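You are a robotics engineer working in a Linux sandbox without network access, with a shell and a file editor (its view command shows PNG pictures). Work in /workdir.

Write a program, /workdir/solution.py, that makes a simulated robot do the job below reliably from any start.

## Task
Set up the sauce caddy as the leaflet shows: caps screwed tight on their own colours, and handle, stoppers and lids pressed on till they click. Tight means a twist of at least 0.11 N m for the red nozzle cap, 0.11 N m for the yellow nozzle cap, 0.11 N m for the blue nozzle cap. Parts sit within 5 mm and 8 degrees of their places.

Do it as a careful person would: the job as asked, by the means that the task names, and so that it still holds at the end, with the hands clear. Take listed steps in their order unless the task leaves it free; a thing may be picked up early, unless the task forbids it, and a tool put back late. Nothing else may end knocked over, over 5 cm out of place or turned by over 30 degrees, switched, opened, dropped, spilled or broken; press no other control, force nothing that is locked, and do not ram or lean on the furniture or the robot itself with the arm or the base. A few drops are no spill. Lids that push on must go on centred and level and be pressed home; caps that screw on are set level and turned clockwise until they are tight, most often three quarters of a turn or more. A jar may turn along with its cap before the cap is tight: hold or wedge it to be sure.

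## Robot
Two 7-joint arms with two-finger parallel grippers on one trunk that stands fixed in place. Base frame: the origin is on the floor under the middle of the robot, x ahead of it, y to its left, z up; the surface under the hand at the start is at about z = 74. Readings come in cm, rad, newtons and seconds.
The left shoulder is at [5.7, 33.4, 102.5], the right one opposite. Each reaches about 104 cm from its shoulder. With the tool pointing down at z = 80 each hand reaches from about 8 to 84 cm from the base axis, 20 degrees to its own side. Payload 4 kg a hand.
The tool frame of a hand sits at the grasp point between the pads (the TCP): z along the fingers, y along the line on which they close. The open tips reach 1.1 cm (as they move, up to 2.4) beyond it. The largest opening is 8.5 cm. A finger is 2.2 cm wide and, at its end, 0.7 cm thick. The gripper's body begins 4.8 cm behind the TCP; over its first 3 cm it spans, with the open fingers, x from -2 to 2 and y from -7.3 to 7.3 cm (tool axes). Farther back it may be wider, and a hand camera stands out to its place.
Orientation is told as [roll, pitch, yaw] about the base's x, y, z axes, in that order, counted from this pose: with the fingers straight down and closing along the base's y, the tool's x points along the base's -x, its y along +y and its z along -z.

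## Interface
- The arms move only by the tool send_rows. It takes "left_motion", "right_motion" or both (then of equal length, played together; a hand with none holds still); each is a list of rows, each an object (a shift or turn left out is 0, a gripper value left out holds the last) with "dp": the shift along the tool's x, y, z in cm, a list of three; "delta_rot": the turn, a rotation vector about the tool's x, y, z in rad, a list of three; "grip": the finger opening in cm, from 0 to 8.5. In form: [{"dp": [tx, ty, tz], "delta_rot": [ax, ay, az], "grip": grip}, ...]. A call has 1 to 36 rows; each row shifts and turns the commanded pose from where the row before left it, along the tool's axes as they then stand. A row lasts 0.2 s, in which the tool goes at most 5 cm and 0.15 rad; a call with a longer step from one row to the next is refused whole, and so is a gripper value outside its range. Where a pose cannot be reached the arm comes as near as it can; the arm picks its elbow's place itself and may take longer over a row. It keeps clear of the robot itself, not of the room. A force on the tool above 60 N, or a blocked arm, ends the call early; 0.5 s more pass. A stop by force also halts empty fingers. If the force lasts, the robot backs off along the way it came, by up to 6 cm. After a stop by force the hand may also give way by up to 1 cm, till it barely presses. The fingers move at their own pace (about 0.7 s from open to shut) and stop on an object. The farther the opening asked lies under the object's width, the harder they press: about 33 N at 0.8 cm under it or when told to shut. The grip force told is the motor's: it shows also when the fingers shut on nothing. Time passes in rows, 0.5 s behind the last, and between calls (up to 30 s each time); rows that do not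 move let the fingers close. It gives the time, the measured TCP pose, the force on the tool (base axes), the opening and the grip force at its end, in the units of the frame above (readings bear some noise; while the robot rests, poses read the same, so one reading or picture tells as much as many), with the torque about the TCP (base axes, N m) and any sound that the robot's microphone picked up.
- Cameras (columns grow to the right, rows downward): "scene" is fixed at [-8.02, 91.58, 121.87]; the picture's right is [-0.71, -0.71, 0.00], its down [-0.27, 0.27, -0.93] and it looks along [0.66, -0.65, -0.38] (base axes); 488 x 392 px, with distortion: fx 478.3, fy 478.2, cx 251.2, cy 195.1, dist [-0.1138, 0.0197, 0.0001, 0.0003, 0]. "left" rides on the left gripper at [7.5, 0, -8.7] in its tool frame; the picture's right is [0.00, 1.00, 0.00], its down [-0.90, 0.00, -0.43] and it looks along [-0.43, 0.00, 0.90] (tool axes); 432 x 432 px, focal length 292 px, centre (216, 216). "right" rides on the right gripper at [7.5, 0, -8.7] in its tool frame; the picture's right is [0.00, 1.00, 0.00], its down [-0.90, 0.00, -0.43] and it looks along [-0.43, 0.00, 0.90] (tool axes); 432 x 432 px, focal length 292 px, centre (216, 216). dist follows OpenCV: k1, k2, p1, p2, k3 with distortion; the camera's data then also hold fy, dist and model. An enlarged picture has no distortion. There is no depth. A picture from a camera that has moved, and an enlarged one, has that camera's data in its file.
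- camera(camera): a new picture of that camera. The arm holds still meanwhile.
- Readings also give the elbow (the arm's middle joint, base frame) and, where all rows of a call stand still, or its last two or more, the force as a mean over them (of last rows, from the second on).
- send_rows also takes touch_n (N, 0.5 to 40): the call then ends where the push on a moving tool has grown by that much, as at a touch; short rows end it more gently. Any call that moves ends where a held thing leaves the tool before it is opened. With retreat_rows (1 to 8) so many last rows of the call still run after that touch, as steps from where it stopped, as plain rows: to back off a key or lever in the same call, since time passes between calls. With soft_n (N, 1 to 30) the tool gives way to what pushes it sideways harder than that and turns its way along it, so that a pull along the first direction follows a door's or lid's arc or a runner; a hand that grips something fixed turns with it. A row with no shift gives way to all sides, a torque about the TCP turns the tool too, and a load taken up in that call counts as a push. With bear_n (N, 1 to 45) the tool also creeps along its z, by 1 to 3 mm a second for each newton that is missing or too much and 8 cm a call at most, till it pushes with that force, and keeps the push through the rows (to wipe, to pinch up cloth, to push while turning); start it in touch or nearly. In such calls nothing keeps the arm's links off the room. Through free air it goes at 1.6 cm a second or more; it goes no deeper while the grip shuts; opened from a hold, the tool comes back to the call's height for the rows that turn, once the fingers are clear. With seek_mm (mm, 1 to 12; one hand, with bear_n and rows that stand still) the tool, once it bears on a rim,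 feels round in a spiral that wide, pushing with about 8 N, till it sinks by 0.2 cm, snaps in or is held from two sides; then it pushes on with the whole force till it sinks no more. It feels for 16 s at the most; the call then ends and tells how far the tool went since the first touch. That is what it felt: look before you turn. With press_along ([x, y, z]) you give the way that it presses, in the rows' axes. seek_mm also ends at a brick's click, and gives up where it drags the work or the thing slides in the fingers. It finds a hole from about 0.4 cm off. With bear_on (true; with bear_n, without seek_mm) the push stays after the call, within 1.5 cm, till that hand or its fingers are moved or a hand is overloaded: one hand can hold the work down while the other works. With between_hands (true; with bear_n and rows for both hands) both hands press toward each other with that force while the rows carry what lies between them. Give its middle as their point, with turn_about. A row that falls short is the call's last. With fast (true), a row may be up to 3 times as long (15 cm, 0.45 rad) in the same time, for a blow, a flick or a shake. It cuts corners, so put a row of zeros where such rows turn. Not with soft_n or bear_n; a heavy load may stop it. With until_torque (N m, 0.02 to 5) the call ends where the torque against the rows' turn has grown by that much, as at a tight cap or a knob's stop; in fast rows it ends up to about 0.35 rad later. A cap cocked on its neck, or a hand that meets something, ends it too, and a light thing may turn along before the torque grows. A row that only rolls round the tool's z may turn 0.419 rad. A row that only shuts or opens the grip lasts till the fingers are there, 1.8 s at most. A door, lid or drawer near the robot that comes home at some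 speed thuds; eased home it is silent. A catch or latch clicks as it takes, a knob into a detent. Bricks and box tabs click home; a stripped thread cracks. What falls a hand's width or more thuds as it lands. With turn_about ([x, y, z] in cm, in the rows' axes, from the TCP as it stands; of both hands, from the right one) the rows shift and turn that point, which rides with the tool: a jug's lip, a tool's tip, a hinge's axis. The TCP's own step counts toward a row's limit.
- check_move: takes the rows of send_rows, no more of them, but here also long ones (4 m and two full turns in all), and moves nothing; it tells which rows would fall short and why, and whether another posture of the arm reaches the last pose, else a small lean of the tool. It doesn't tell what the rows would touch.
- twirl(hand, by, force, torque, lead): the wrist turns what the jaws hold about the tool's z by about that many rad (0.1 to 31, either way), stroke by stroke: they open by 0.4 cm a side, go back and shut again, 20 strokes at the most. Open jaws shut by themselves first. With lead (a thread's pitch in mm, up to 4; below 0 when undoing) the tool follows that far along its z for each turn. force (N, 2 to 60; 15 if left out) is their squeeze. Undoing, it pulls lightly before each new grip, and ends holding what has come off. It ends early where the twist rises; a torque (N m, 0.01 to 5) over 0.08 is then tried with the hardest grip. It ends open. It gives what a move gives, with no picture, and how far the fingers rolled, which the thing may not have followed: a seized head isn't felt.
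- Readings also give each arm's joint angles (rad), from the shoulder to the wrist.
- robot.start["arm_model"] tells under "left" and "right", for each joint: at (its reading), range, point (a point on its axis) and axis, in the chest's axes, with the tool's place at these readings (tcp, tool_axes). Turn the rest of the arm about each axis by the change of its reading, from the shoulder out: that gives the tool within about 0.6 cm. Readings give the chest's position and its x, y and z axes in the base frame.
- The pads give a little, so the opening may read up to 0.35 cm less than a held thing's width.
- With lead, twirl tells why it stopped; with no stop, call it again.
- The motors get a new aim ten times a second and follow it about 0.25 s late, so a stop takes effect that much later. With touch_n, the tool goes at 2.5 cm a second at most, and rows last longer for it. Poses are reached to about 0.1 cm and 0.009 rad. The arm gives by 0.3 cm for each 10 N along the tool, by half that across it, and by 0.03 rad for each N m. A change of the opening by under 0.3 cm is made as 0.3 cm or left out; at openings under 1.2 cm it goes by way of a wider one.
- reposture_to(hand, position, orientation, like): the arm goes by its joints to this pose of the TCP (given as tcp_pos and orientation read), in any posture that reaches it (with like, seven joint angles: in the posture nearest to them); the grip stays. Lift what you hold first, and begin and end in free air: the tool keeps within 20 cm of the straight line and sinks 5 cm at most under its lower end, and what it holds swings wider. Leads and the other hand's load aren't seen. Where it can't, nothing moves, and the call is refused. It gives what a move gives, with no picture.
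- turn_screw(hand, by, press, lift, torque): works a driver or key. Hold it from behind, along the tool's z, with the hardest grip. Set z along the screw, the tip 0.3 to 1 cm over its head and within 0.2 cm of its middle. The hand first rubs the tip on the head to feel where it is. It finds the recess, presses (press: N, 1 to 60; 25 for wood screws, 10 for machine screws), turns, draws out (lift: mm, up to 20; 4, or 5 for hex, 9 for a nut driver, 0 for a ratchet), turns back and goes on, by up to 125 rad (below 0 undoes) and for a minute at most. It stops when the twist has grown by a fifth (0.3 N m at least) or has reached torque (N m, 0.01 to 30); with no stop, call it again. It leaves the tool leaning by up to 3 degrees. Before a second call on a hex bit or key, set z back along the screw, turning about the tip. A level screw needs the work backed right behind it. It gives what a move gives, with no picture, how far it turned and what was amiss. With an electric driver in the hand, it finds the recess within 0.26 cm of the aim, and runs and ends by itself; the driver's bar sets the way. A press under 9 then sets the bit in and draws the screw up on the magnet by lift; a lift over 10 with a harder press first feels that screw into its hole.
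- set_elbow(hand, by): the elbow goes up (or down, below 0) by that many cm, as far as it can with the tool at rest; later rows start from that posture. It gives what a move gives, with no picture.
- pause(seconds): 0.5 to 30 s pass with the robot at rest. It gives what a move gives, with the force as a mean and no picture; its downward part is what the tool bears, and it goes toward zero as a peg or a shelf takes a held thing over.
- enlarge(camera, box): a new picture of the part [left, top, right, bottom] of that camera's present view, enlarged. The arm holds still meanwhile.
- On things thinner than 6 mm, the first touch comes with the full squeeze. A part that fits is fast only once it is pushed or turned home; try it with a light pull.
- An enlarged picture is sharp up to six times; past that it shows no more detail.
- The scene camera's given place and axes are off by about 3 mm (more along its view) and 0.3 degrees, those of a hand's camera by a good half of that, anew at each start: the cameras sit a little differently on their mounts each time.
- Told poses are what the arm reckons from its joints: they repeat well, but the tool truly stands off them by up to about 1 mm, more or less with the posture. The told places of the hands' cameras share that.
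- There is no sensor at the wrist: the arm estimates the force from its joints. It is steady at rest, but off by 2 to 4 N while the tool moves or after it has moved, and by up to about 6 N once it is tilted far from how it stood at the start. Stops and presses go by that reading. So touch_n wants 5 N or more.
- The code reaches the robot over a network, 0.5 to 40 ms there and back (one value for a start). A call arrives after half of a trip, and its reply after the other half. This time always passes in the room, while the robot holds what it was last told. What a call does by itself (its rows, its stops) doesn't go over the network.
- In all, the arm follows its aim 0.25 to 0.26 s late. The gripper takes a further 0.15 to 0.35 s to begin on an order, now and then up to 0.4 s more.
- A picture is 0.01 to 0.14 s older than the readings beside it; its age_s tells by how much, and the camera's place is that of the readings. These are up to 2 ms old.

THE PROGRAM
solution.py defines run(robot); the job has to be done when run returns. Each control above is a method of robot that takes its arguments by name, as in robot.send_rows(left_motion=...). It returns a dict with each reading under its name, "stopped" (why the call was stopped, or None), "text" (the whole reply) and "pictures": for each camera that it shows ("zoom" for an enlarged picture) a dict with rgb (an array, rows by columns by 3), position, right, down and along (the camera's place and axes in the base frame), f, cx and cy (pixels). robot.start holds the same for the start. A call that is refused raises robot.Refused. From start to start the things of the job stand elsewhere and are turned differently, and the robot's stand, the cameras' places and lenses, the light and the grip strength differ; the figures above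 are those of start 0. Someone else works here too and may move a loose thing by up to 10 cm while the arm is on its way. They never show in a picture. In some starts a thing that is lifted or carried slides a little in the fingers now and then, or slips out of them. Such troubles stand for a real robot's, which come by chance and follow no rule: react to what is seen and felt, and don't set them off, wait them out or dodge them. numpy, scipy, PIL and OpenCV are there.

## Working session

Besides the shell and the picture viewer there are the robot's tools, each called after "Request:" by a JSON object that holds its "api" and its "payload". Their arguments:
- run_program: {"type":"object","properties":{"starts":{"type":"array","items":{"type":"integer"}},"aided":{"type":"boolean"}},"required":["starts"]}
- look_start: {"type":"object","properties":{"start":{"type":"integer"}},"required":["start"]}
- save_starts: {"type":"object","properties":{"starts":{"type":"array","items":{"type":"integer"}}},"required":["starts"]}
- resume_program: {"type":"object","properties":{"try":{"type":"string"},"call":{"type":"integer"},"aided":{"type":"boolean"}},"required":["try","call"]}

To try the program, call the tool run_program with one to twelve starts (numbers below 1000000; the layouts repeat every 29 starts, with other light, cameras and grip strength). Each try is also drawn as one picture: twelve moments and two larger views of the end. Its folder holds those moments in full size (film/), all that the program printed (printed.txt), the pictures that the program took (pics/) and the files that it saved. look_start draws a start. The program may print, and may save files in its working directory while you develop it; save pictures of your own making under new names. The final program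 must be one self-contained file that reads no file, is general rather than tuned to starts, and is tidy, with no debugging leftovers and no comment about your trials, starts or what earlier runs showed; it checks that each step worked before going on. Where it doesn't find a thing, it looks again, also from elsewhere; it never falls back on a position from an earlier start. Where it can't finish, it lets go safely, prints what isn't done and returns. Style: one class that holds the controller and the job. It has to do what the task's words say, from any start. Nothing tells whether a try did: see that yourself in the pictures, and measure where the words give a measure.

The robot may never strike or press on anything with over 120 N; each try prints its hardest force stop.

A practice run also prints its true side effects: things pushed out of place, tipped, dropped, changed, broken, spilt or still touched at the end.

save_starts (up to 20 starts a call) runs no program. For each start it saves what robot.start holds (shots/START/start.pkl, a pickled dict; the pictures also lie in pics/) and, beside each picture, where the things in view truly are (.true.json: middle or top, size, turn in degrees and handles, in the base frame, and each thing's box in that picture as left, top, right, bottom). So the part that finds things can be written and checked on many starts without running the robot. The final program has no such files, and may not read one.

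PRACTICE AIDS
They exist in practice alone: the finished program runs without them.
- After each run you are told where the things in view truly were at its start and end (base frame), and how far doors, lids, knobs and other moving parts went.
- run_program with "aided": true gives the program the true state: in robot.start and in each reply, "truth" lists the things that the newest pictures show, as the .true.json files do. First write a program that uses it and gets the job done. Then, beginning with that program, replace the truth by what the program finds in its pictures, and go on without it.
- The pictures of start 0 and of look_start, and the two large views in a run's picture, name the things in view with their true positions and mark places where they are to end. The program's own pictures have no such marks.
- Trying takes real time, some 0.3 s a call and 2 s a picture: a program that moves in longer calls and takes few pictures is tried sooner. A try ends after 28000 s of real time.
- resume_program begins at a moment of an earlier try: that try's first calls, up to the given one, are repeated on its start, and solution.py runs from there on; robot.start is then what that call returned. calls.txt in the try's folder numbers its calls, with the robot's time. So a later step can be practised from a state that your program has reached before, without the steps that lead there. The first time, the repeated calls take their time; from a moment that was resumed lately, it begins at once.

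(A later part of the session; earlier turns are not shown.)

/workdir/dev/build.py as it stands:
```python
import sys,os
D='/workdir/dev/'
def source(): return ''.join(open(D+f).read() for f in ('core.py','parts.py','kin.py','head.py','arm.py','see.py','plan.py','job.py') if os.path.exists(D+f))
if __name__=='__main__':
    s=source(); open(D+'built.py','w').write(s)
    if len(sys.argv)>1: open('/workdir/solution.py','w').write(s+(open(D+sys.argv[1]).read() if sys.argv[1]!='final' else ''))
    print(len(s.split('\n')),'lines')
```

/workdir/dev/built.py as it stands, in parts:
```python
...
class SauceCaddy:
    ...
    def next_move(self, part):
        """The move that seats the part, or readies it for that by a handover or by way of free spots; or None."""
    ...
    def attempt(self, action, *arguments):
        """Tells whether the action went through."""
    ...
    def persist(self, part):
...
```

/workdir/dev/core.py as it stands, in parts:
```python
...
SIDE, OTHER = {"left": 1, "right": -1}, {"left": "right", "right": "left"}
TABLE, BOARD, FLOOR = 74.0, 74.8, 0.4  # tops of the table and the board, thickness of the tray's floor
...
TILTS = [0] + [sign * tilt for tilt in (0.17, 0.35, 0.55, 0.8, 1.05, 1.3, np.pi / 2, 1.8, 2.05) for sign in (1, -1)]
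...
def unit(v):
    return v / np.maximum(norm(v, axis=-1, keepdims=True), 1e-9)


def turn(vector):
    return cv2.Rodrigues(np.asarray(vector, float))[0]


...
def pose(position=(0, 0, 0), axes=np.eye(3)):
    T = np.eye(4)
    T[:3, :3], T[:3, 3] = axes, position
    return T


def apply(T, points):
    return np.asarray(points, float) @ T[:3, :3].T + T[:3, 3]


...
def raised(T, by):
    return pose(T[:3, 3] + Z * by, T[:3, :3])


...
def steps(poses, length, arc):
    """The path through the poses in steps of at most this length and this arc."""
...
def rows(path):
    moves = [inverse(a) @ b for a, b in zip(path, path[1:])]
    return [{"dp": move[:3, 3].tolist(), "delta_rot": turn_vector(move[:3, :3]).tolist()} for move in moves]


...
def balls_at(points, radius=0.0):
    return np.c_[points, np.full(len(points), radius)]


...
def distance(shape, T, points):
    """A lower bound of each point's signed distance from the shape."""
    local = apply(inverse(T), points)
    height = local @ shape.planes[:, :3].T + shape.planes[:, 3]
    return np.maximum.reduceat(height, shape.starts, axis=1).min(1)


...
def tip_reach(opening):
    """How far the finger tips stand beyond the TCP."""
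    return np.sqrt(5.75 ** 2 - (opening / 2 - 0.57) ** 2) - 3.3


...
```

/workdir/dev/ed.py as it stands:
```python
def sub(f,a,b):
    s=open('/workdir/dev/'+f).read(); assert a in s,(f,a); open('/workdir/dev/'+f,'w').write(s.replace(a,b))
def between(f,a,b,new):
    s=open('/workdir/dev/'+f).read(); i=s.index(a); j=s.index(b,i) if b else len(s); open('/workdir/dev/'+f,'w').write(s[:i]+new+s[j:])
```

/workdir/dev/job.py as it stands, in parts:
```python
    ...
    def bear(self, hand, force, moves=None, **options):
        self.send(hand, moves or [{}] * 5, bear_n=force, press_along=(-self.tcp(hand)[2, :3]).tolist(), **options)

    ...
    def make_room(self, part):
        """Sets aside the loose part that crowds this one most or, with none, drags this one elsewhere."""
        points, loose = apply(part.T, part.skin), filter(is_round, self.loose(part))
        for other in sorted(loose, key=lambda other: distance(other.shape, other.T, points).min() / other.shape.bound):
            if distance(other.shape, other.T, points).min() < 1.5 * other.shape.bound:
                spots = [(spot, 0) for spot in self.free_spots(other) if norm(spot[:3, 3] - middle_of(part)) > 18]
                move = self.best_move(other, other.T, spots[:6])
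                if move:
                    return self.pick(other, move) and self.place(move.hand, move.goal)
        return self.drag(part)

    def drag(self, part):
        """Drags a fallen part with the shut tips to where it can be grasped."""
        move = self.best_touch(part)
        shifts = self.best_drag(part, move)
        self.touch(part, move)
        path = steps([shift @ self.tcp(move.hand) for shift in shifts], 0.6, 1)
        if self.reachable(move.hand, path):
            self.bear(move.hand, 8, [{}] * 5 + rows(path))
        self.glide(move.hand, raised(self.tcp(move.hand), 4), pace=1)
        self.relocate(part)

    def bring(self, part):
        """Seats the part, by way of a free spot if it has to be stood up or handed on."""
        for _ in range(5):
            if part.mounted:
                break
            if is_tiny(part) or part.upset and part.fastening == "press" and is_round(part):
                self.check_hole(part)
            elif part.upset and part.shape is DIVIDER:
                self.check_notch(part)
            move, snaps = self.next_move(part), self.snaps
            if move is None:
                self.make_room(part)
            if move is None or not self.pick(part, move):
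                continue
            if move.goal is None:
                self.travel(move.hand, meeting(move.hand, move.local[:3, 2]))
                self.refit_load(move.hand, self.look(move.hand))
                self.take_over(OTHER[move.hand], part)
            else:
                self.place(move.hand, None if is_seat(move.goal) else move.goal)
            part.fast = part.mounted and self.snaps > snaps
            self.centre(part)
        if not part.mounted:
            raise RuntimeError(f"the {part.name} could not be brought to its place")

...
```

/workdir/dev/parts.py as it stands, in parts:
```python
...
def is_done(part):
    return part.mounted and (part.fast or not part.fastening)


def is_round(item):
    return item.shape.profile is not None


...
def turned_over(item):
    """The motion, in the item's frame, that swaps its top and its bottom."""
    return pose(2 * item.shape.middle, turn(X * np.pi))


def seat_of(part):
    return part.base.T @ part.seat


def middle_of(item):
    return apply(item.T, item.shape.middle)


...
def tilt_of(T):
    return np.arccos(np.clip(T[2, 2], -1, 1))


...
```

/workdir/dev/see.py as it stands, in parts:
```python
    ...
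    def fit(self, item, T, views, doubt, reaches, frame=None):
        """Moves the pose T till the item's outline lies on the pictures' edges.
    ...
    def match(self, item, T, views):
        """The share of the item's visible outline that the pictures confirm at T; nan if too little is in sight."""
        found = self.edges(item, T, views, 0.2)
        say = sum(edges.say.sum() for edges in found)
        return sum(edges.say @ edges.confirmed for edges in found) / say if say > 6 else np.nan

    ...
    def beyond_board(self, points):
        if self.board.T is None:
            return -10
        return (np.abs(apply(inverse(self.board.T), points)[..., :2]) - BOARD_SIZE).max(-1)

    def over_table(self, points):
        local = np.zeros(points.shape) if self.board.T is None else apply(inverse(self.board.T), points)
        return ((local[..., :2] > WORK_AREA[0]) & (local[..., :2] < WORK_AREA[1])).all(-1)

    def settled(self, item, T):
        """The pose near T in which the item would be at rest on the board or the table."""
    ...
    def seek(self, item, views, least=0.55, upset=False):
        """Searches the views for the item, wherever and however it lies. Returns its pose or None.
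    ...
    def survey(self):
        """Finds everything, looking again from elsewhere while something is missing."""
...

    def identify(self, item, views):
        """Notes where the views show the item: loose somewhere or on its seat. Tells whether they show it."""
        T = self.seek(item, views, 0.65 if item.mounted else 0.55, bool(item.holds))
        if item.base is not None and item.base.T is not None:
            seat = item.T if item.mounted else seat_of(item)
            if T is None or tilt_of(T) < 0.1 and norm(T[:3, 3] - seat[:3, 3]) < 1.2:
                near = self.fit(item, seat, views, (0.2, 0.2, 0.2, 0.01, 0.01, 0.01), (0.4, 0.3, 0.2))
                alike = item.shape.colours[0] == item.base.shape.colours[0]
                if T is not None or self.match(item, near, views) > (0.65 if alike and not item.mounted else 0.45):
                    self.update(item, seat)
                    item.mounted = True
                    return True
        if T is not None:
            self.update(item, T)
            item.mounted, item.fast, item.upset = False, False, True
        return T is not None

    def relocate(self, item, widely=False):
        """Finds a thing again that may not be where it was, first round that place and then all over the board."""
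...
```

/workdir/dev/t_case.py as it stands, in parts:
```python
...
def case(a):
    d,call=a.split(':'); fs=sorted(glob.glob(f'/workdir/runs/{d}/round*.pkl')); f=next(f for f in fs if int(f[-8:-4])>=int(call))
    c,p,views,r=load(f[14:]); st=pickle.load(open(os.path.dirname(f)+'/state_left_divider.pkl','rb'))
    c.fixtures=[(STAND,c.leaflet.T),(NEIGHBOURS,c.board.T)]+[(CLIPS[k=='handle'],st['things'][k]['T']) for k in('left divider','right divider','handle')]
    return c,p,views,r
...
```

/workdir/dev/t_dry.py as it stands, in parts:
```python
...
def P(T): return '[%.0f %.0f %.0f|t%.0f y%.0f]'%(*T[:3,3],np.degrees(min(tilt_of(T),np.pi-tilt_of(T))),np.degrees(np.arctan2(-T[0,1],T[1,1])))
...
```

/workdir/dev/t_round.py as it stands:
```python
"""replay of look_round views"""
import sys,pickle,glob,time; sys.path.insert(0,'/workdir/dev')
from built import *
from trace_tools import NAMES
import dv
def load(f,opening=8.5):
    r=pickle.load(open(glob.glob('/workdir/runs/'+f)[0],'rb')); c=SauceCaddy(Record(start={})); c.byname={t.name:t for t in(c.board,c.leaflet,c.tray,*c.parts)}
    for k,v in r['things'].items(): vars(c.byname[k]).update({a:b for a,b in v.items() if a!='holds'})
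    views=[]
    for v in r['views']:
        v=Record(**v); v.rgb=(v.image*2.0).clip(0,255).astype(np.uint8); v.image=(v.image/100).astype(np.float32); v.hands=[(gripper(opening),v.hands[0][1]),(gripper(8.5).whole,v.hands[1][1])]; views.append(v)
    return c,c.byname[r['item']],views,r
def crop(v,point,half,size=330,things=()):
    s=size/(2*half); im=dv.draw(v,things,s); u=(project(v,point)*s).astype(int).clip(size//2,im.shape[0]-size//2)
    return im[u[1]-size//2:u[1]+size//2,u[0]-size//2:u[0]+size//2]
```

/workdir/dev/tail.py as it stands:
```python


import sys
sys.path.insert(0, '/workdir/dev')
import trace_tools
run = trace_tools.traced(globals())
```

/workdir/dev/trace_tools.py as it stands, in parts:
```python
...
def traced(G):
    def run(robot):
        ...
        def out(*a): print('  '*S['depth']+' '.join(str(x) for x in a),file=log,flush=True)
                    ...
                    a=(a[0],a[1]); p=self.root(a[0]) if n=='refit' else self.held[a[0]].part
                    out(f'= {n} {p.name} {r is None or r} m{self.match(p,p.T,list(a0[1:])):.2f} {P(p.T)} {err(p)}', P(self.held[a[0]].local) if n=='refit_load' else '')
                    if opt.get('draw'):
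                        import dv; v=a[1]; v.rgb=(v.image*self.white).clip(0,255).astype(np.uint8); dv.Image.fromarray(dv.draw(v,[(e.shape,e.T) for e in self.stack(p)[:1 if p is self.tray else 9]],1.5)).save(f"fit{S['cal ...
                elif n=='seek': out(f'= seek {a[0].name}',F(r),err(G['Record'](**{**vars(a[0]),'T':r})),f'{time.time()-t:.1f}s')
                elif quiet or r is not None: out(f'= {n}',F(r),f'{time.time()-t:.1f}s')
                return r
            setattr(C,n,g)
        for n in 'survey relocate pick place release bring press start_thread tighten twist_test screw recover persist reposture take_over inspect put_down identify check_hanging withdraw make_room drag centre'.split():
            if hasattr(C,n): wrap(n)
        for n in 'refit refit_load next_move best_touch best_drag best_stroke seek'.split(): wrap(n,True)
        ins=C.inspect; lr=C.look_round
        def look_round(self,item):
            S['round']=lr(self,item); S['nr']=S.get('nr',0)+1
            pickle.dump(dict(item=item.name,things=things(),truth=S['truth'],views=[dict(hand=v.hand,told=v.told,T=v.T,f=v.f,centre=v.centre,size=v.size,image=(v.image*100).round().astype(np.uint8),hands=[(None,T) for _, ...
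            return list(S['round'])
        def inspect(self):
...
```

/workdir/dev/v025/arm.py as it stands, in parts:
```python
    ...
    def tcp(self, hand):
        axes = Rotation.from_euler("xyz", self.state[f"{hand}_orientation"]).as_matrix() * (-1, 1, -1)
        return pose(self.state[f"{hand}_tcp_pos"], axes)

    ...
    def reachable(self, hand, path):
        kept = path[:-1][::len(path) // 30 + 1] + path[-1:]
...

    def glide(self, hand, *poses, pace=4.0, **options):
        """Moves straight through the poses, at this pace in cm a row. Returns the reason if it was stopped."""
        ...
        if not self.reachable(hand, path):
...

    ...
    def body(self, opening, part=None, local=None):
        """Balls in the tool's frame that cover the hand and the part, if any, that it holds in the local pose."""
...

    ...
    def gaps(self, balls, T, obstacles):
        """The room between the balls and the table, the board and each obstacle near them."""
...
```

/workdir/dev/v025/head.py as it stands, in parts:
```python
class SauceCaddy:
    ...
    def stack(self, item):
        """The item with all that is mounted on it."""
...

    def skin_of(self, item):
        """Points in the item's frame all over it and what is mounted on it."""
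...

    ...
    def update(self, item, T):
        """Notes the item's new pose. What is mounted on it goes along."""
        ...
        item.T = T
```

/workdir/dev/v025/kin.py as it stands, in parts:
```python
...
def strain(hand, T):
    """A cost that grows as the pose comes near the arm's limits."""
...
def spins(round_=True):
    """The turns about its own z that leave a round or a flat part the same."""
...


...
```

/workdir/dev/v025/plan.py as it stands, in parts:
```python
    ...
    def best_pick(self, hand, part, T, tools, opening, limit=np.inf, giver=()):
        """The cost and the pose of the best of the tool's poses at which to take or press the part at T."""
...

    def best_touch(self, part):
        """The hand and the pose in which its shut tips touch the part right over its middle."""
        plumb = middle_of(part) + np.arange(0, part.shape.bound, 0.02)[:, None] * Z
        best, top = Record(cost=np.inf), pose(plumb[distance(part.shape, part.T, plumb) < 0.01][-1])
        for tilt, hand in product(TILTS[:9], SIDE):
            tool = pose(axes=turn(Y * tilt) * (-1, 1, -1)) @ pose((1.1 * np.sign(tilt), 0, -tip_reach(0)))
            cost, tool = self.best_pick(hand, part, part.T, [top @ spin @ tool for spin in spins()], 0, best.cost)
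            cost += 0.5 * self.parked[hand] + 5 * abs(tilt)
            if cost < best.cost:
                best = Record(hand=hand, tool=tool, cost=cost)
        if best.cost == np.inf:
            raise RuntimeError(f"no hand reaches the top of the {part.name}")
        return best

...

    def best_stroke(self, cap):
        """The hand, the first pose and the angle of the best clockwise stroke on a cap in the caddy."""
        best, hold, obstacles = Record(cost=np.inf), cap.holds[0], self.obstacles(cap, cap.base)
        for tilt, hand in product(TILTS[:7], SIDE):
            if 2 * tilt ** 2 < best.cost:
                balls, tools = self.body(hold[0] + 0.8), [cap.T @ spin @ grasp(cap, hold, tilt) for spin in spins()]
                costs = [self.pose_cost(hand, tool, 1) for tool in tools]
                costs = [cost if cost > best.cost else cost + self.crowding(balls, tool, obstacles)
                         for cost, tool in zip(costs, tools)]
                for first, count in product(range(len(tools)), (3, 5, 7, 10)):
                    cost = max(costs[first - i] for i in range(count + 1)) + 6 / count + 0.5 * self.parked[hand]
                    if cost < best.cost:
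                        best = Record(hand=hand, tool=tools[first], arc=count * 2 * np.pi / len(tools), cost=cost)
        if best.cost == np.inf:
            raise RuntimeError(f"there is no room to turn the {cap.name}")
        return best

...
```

View /tmp/h.png

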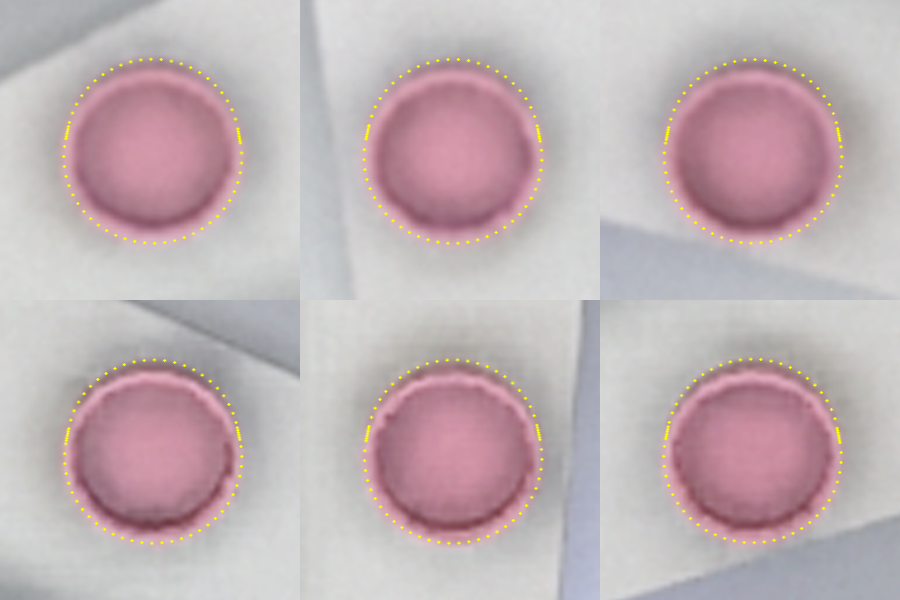

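```bash
cd /workdir/dev && mkdir -p v026 && cp core.py parts.py kin.py head.py arm.py see.py plan.py job.py v026/ && python3 - <<'E'
from ed import *
between('see.py','    def identify(self, item, views):','        if T is not None:\n            self.update(item, T)','''    def identify(self, item, views):
        """Notes where the views show the item: loose somewhere or on its seat. Tells whether they show it."""
        T = self.seek(item, views, 0.65 if item.mounted else 0.55 if len(views) < 4 else 0.5, bool(item.holds))
        if item.base is not None and item.base.T is not None:
            seat = item.T if item.mounted else seat_of(item)
            if T is None or norm(T[:3, 3] - seat[:3, 3]) < 1.2:
                near = self.fit(item, seat, views, (0.2, 0.2, 0.2, 0.01, 0.01, 0.01), (0.4, 0.3, 0.2))
                alike = item.shape.colours[0] == item.base.shape.colours[0] and not item.mounted
                least = (0.65 if alike else 0.45) if T is None else self.match(item, T, views) - 0.1
                if T is not None and tilt_of(T) < 0.1 or self.match(item, near, views) > least:
                    self.update(item, seat)
                    item.mounted = True
                    return True
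''')
between('plan.py','    def best_touch(self, part):','    def best_stroke(self, cap):','''    def best_touch(self, part, point, besides=()):
        """The hand and the pose in which its shut tips reach the point on or by the part; or None."""
        best = Record(cost=np.inf)
        for tilt, hand in product(TILTS[:9], SIDE):
            tool = pose(axes=turn(Y * tilt) * (-1, 1, -1)) @ pose((1.1 * np.sign(tilt), 0, -tip_reach(0)))
            tools = [pose(point) @ spin @ tool for spin in spins()]
            cost, tool = self.best_pick(hand, part, part.T, tools, 0, best.cost, besides)
            cost += 0.5 * self.parked[hand] + 5 * abs(tilt)
            if cost < best.cost:
                best = Record(hand=hand, tool=tool, cost=cost)
        return best if best.cost < np.inf else None

    def best_push(self, part):
        """The touch beside a fallen part, with the shift that pushes it to where it can be grasped well."""
        obstacles, points = self.obstacles(*self.stack(part)), apply(part.T, self.skin_of(part))
        best, skin, middle = Record(cost=20), balls_at(points + 0.3 * Z), middle_of(part)
        room = min(self.gaps(skin, np.eye(4), obstacles).min(), 0.2) - 0.1
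        for quarter in range(4):
            way = turn(Z * quarter * np.pi / 2) @ unit(part.T[:3, 1] * (1, 1, 0))
            point = middle + way * (((points - middle) @ way).min() - 1.8)
            point[2] = 0.35 + (BOARD if self.beyond_board(point) < 1.5 else TABLE)
            touch = self.best_touch(part, point, [(each.shape, each.T) for each in self.stack(part)])
            rolls = is_round(part) and quarter % 2 == 0 and abs(part.T[2, 2]) < 0.8
            for length in range(1, 25) if touch else ():
                T, tool = pose(way * length) @ part.T, pose(way * (length + 0.7)) @ touch.tool
                if (self.beyond_board(T[:3, 3]) > max(self.beyond_board(middle) + 1, -2)
                        or not self.over_table(T[:3, 3]) or strain(touch.hand, tool) == np.inf
                        or self.gaps(skin, pose(way * length), obstacles).min() < room
                        or self.gaps(self.body(0), tool, obstacles).min() < 0):
                    break
                cost = 0.3 * touch.cost + 0.2 * length + 4 * rolls
                moves = self.moves(part, self.settled(part, T), SIDE, lambda: best.cost - cost)
                for move in () if length % 3 else moves:
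                    if cost + move.cost < best.cost:
                        best = Record(**{**vars(touch), "cost": cost + move.cost, "shift": tool @ inverse(touch.tool)})
        if best.cost == 20:
            raise RuntimeError(f"no grasp takes the {part.name} to its place")
        return best

''')
sub('job.py','with none, drags this one elsewhere','with none, pushes this one elsewhere')
sub('job.py','return self.drag(part)','return self.push(part)')
between('job.py','    def drag(self, part):','    def bring(self, part):','''    def push(self, part):
        """Slides the shut tips over the board against a fallen part till it lies where it can be grasped."""
        move = self.best_push(part)
        self.touch(part, move)
        path = steps([self.tcp(move.hand), move.shift @ self.tcp(move.hand)], 0.35, 1)
        if self.reachable(move.hand, path):
            self.bear(move.hand, 4, rows(path), touch_n=12)
        self.glide(move.hand, raised(self.tcp(move.hand), 4), pace=1)
        self.relocate(part)

''')
sub('job.py','''        move = self.best_touch(part)
        hand, snaps''','''        plumb = middle_of(part) + np.arange(0, part.shape.bound, 0.02)[:, None] * Z
        move = self.best_touch(part, plumb[distance(part.shape, part.T, plumb) < 0.01][-1])
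        if move is None:
            raise RuntimeError(f"no hand reaches the top of the {part.name}")
        hand, snaps''')
E
sed -i 's/make_room drag centre/make_room push centre/; s/best_drag/best_push/' trace_tools.py
python3 build.py; python3 lint.py; cat t_drag.py; grep -n "drag" t_kin.py t_dry.py t_casekin.py; grep -l "no grasp takes" ../runs/02[23]*/log.txt | while read f; do echo -n "$(basename $(dirname $f)):$(grep -m1 -B40 'no grasp takes' $f | grep -o '#[0-9]*' | tail -1 | tr -d '#') $(grep -m1 -o 'no grasp takes the [a-z]* [a-z]*' $f | cut -d' ' -f5-); "; done
```

```text
1922 lines
unused globals ['y']
unused methods set()
long lines 0 120
from t_case import *
for a in sys.argv[1:]:
    c,p,views,r=case(a); p.T=c.seek(p,views,.55,True); t=time.time()
    try:
        m=c.best_touch(p); print(a,p.name,middle_of(p).round(1),round(np.degrees(tilt_of(p.T))),m.hand,P(m.tool),end=' '); S=c.best_drag(p,m); s=S[-1][:3,3]; print(len(S),s.round(1),end=" ")
        p.T=c.settled(p,pose(s)@p.T); m=c.next_move(p); print(m and round(m.cost,1),end=' ')
    except RuntimeError as e: print(a,e,end=' ')
    print('%.0fs'%(time.time()-t),flush=True)
022_start29:119 right divider; 022_start34:75 left divider; 022_start35:245 right divider; 022_start38:127 right divider; 022_start40:124 right divider; 022_start41:74 left divider; 022_start44:74 left divider; 023_start63:1575 green jar; 023_start67:1549 red stopper; 
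```

```bash
cd /workdir/dev && cat > t_drag.py <<'E'
from t_case import *
for a in sys.argv[1:]:
    c,p,views,r=case(a); p.T=c.seek(p,views,.55,True); t=time.time()
    if p.T is None: print(a,p.name,'NONE'); continue
    print(a,p.name,middle_of(p).round(1),round(np.degrees(tilt_of(p.T))),'picks',len(list(c.moves(p,p.T,SIDE,lambda:22))),end=' ')
    try:
        m=c.best_push(p); s=m.shift[:3,3]; print(m.hand,P(m.tool),s.round(1),end=" ")
        p.T=c.settled(p,pose(s)@p.T); m=c.next_move(p); print(m and round(m.cost,1),end=' ')
    except RuntimeError as e: print(e,end=' ')
    print('%.0fs'%(time.time()-t),flush=True)
E
export OMP_NUM_THREADS=1; timeout 560 python3 t_drag.py 022_start29:119 022_start34:75 022_start35:245 022_start38:127 022_start40:124 025_start119:940 > /tmp/a.txt 2>&1 & timeout 560 python3 t_drag.py 022_start41:74 022_start44:74 023_start63:1575 023_start67:1549 025_start125:60 > /tmp/b.txt 2>&1; wait; cat /tmp/a.txt /tmp/b.txt
```

```text
022_start29:119 right divider [71.6 -6.6 75.9] 118 picks 6 no grasp takes the right divider to its place 4s
022_start34:75 left divider [ 66.1 -32.7  76. ] 119 picks 3 right [66 -25 78|t10 y-20] [-0.1 -3.7  0. ] 5.0 4s
022_start35:245 right divider [ 61.1 -24.9  74.2] 90 picks 0 no grasp takes the right divider to its place 3s
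022_start38:127 right divider [ 69.3 -27.3  75.9] 117 picks 3 right [70 -35 78|t20 y40] [-0.2  3.7  0. ] 7.0 5s
022_start40:124 right divider [ 73.9 -21.1  76. ] 119 picks 4 no grasp takes the right divider to its place 3s
025_start119:940 red stopper [64.9 15.3 75.6] 90 picks 0 no grasp takes the red stopper to its place 6s
022_start41:74 left divider [ 84.8 -30.9  75. ] 103 picks 0 no grasp takes the left divider to its place 4s
022_start44:74 left divider [ 62.5 -51.9  75.9] 118 picks 0 no grasp takes the left divider to its place 4s
023_start63:1575 green jar [74.4  9.2 76.4] 90 picks 0 no grasp takes the green jar to its place 9s
Traceback (most recent call last):
  File "/workdir/dev/t_drag.py", line 3, in <module>
    c,p,views,r=case(a); p.T=c.seek(p,views,.55,True); t=time.time()
                ~~~~^^^
  File "/workdir/dev/t_case.py", line 6, in case
    d,call=a.split(':'); fs=sorted(glob.glob(f'/workdir/runs/{d}/round*.pkl')); f=next(f for f in fs if int(f[-8:-4])>=int(call))
                                                                                  ~~~~^^^^^^^^^^^^^^^^^^^^^^^^^^^^^^^^^^^^^^^^^^^
StopIteration
```

```bash
cd /workdir/dev && cat > /tmp/w.py <<'E'
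import sys; sys.path.insert(0,'/workdir/dev')
from t_case import *
ims=[]
for a in sys.argv[1:]:
    self,part,views,r=case(a); part.T=self.seek(part,views,.55,True); print(a,part.name,end=': ')
    ims.append(crop(views[1],middle_of(part),110,330,[(part.shape,part.T)]))
    obstacles, points = self.obstacles(*self.stack(part)), apply(part.T, self.skin_of(part))
    skin, middle = balls_at(points + 0.3 * Z), middle_of(part)
    room = min(self.gaps(skin, np.eye(4), obstacles).min(), 0.2) - 0.1
    for quarter in range(4):
        way = turn(Z * quarter * np.pi / 2) @ unit(part.T[:3, 1] * (1, 1, 0))
        point = middle + way * (((points - middle) @ way).min() - 1.8)
        point[2] = 0.35 + (BOARD if self.beyond_board(point) < 1.5 else TABLE)
        touch = self.best_touch(part, point, [(each.shape, each.T) for each in self.stack(part)]); why='notouch'
        for length in range(1, 25) if touch else ():
            T, tool = pose(way * length) @ part.T, pose(way * (length + 0.7)) @ touch.tool
            w=dict(edge=self.beyond_board(T[:3, 3]) > max(self.beyond_board(middle) + 1, -2),table=not self.over_table(T[:3, 3]),reach=strain(touch.hand, tool) == np.inf,skin=self.gaps(skin, pose(way * length), obstacles).min() < room,tool=self.gaps(self.body(0), tool, obstacles).min() < 0)
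            why=f'{length}'+','.join(k for k in w if w[k])
            if any(w.values()): break
        print(way[:2].round(1),why,end='; ')
    print()
cv2.imwrite('/tmp/h.png',np.hstack(ims)[...,::-1])
E
OMP_NUM_THREADS=1 python3 /tmp/w.py 022_start35:245 025_start119:940 022_start41:74 022_start44:74 023_start63:1575
```

```text
022_start35:245 right divider: [-0. -1.] 1edge; [ 1. -0.] 1edge,skin; [0. 1.] 1edge; [-1.  0.] notouch; 
025_start119:940 red stopper: [-0.1 -1. ] 2tool; [ 1.  -0.1] notouch; [0.1 1. ] notouch; [-1.   0.1] 1skin,tool; 
022_start41:74 left divider: [-0.2  1. ] 5tool; [-1.  -0.2] 1skin; [ 0.2 -1. ] 10edge; [1.  0.2] 1reach; 
022_start44:74 left divider: [-0.1 -1. ] 2reach; [ 1.  -0.1] notouch; [0.1 1. ] 8skin,tool; [-1.   0.1] 1skin; 
023_start63:1575 green jar: [-1.  0.] notouch; [-0. -1.] notouch; [ 1. -0.] 1skin; [0. 1.] 2skin; 
```

View /tmp/h.png

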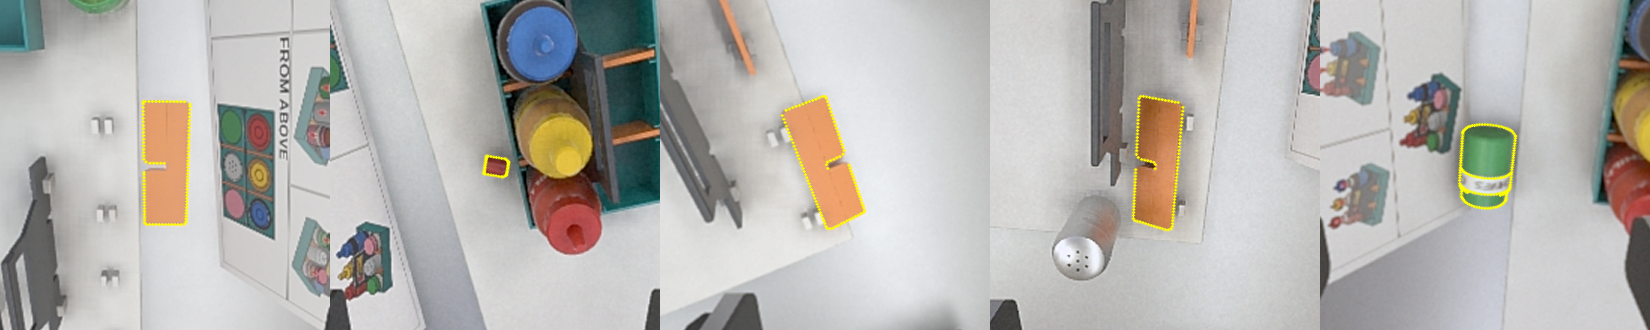

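```bash
cd /workdir/dev && python3 - <<'E'
from ed import *
between('plan.py','    def best_push(self, part):','    def best_stroke(self, cap):','''    def pushes(self, part, way):
        """The touches beside a fallen part and the shifts with which it can be pushed that way, the shortest first."""
        obstacles, points = self.obstacles(*self.stack(part)), apply(part.T, self.skin_of(part))
        skin, middle = balls_at(points + 0.3 * Z), middle_of(part)
        room = min(self.gaps(skin, np.eye(4), obstacles).min(), 0.2) - 0.1
        point = middle + way * (((points - middle) @ way).min() - 1.8)
        point[2] = 0.35 + (BOARD if self.beyond_board(point) < 1.5 else TABLE)
        solids = [(each.shape, each.T) for each in self.stack(part)]
        ahead = [(shape, pose(-way * length) @ T) for shape, T in obstacles for length in (3, 6)]
        touch = self.best_touch(part, point, solids + ahead) or self.best_touch(part, point, solids)
        for length in range(1, 25) if touch else ():
            shift, end = pose(way * length), middle + way * length
            tool = pose(way * 0.7) @ shift @ touch.tool
            if (self.beyond_board(middle) < -1 < self.beyond_board(end) or not self.over_table(end + 4 * way)
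                    or strain(touch.hand, tool) == np.inf or self.gaps(skin, shift, obstacles).min() < room
                    or self.gaps(self.body(0), tool, obstacles).min() < 0):
                return
            yield Record(**vars(touch), length=length, shift=shift, stroke=tool @ inverse(touch.tool))

    def best_push(self, part):
        """The push after which the part can be grasped best or, with no such push, any that moves it."""
        best, limit = None, 25
        for quarter in range(4):
            rolls = is_round(part) and quarter % 2 == 0 and abs(part.T[2, 2]) < 0.8
            for push in self.pushes(part, turn(Z * quarter * np.pi / 2) @ unit(part.T[:3, 1] * (1, 1, 0))):
                cost, taking = 0.1 * push.cost + 0.2 * push.length + 4 * rolls, np.inf
                if push.length % 3 == 0:
                    moves = self.moves(part, self.settled(part, push.shift @ part.T), SIDE, lambda: limit - cost)
                    taking = min((move.cost for move in moves), default=np.inf)
                cost = min(cost + taking, 25 - self.random.uniform(0, 0.2) * push.length)
                if cost < limit:
                    best, limit = push, cost
        if best is None:
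            raise RuntimeError(f"no grasp takes the {part.name} to its place")
        return best

''')
sub('job.py','move.shift @ self.tcp(move.hand)','move.stroke @ self.tcp(move.hand)')
E
python3 build.py; python3 lint.py
export OMP_NUM_THREADS=1; timeout 560 python3 t_drag.py 022_start29:119 022_start35:245 025_start119:940 023_start67:1541 > /tmp/a.txt 2>&1 & timeout 560 python3 t_drag.py 022_start41:74 022_start44:74 023_start63:1575 025_start125:60 > /tmp/b.txt 2>&1; wait; cat /tmp/a.txt /tmp/b.txt
```

```text
1931 lines
unused globals ['y']
unused methods set()
long lines 0 120
022_start29:119 right divider [71.6 -6.6 75.9] 118 picks 6 right [70 1 78|t10 y100] [ 0.4 -2.   0. ] None 20s
022_start35:245 right divider [ 61.1 -24.9  74.2] 90 picks 0 right [61 -17 77|t0 y90] [ -0.8 -21.    0. ] 4.7 15s
025_start119:940 red stopper [64.9 15.3 75.6] 90 picks 0 left [65 18 78|t20 y-170] [-0.1 -1.   0. ] None 39s
023_start67:1541 red stopper [78.1  2.8 75.3] 36 picks 0 no grasp takes the red stopper to its place 7s
022_start41:74 left divider [ 84.8 -30.9  75. ] 103 picks 0 right [87 -38 78|t20 y-170] [-1.5  6.8  0. ] None 13s
022_start44:74 left divider [ 62.5 -51.9  75.9] 118 picks 0 right [61 -59 78|t10 y170] [0.8 6.9 0. ] None 24s
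023_start63:1575 green jar [74.4  9.2 76.4] 90 picks 0 right [74 3 77|t46 y-110] [0. 1. 0.] None 141s
025_start125:60 left divider [ 74.2 -26.8  75. ] 109 picks 0 right [74 -19 78|t0 y90] [  1.3 -21.    0. ] 5.5 15s
```

```bash
cd /workdir/dev && cat > exp_b.py <<'E'
def exp(c):
    C=type(c); nm=C.next_move; mr=C.make_room; S=dict(force=None); done=set()
    def next_move(self,part):
        if 'lid' in part.name and part.name not in done:
            done.add(part.name); out('FORCED FLIP',part.name)
            if tilt_of(part.T)<.05: self.update(part,part.T@turned_over(part))
        if 'divider' in part.name and .5<tilt_of(part.T)<2.6 and part.name not in done:
            done.add(part.name); S['force']=part; return None
        return nm(self,part)
    def make_room(self,part):
        if S['force'] is part: S['force']=None; out('FORCED PUSH',part.name); return self.push(part)
        return mr(self,part)
    C.next_move,C.make_room=next_move,make_room
    c.survey()
    for p in c.parts[:3]: c.persist(p)
    for p in c.parts[3:]:
        if tilt_of(p.T)>1.2: out('FORCED PUSH',p.name); c.attempt(c.push,p)
    for p in c.parts:
        if 'pink' in p.name: c.persist(p)
    for h in SIDE: c.attempt(c.withdraw,h)
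    print([p.name for p in c.parts if is_done(p)])
E
echo '{"draw":0,"setbacks":7,"exp":"exp_b.py","drop":{"seed":11,"h":[6,16],"tilt":[0,0.05],"more":1,"p":{"divider":1}}}' > opt.json; python3 build.py tail.py
```

```text
1931 lines
```

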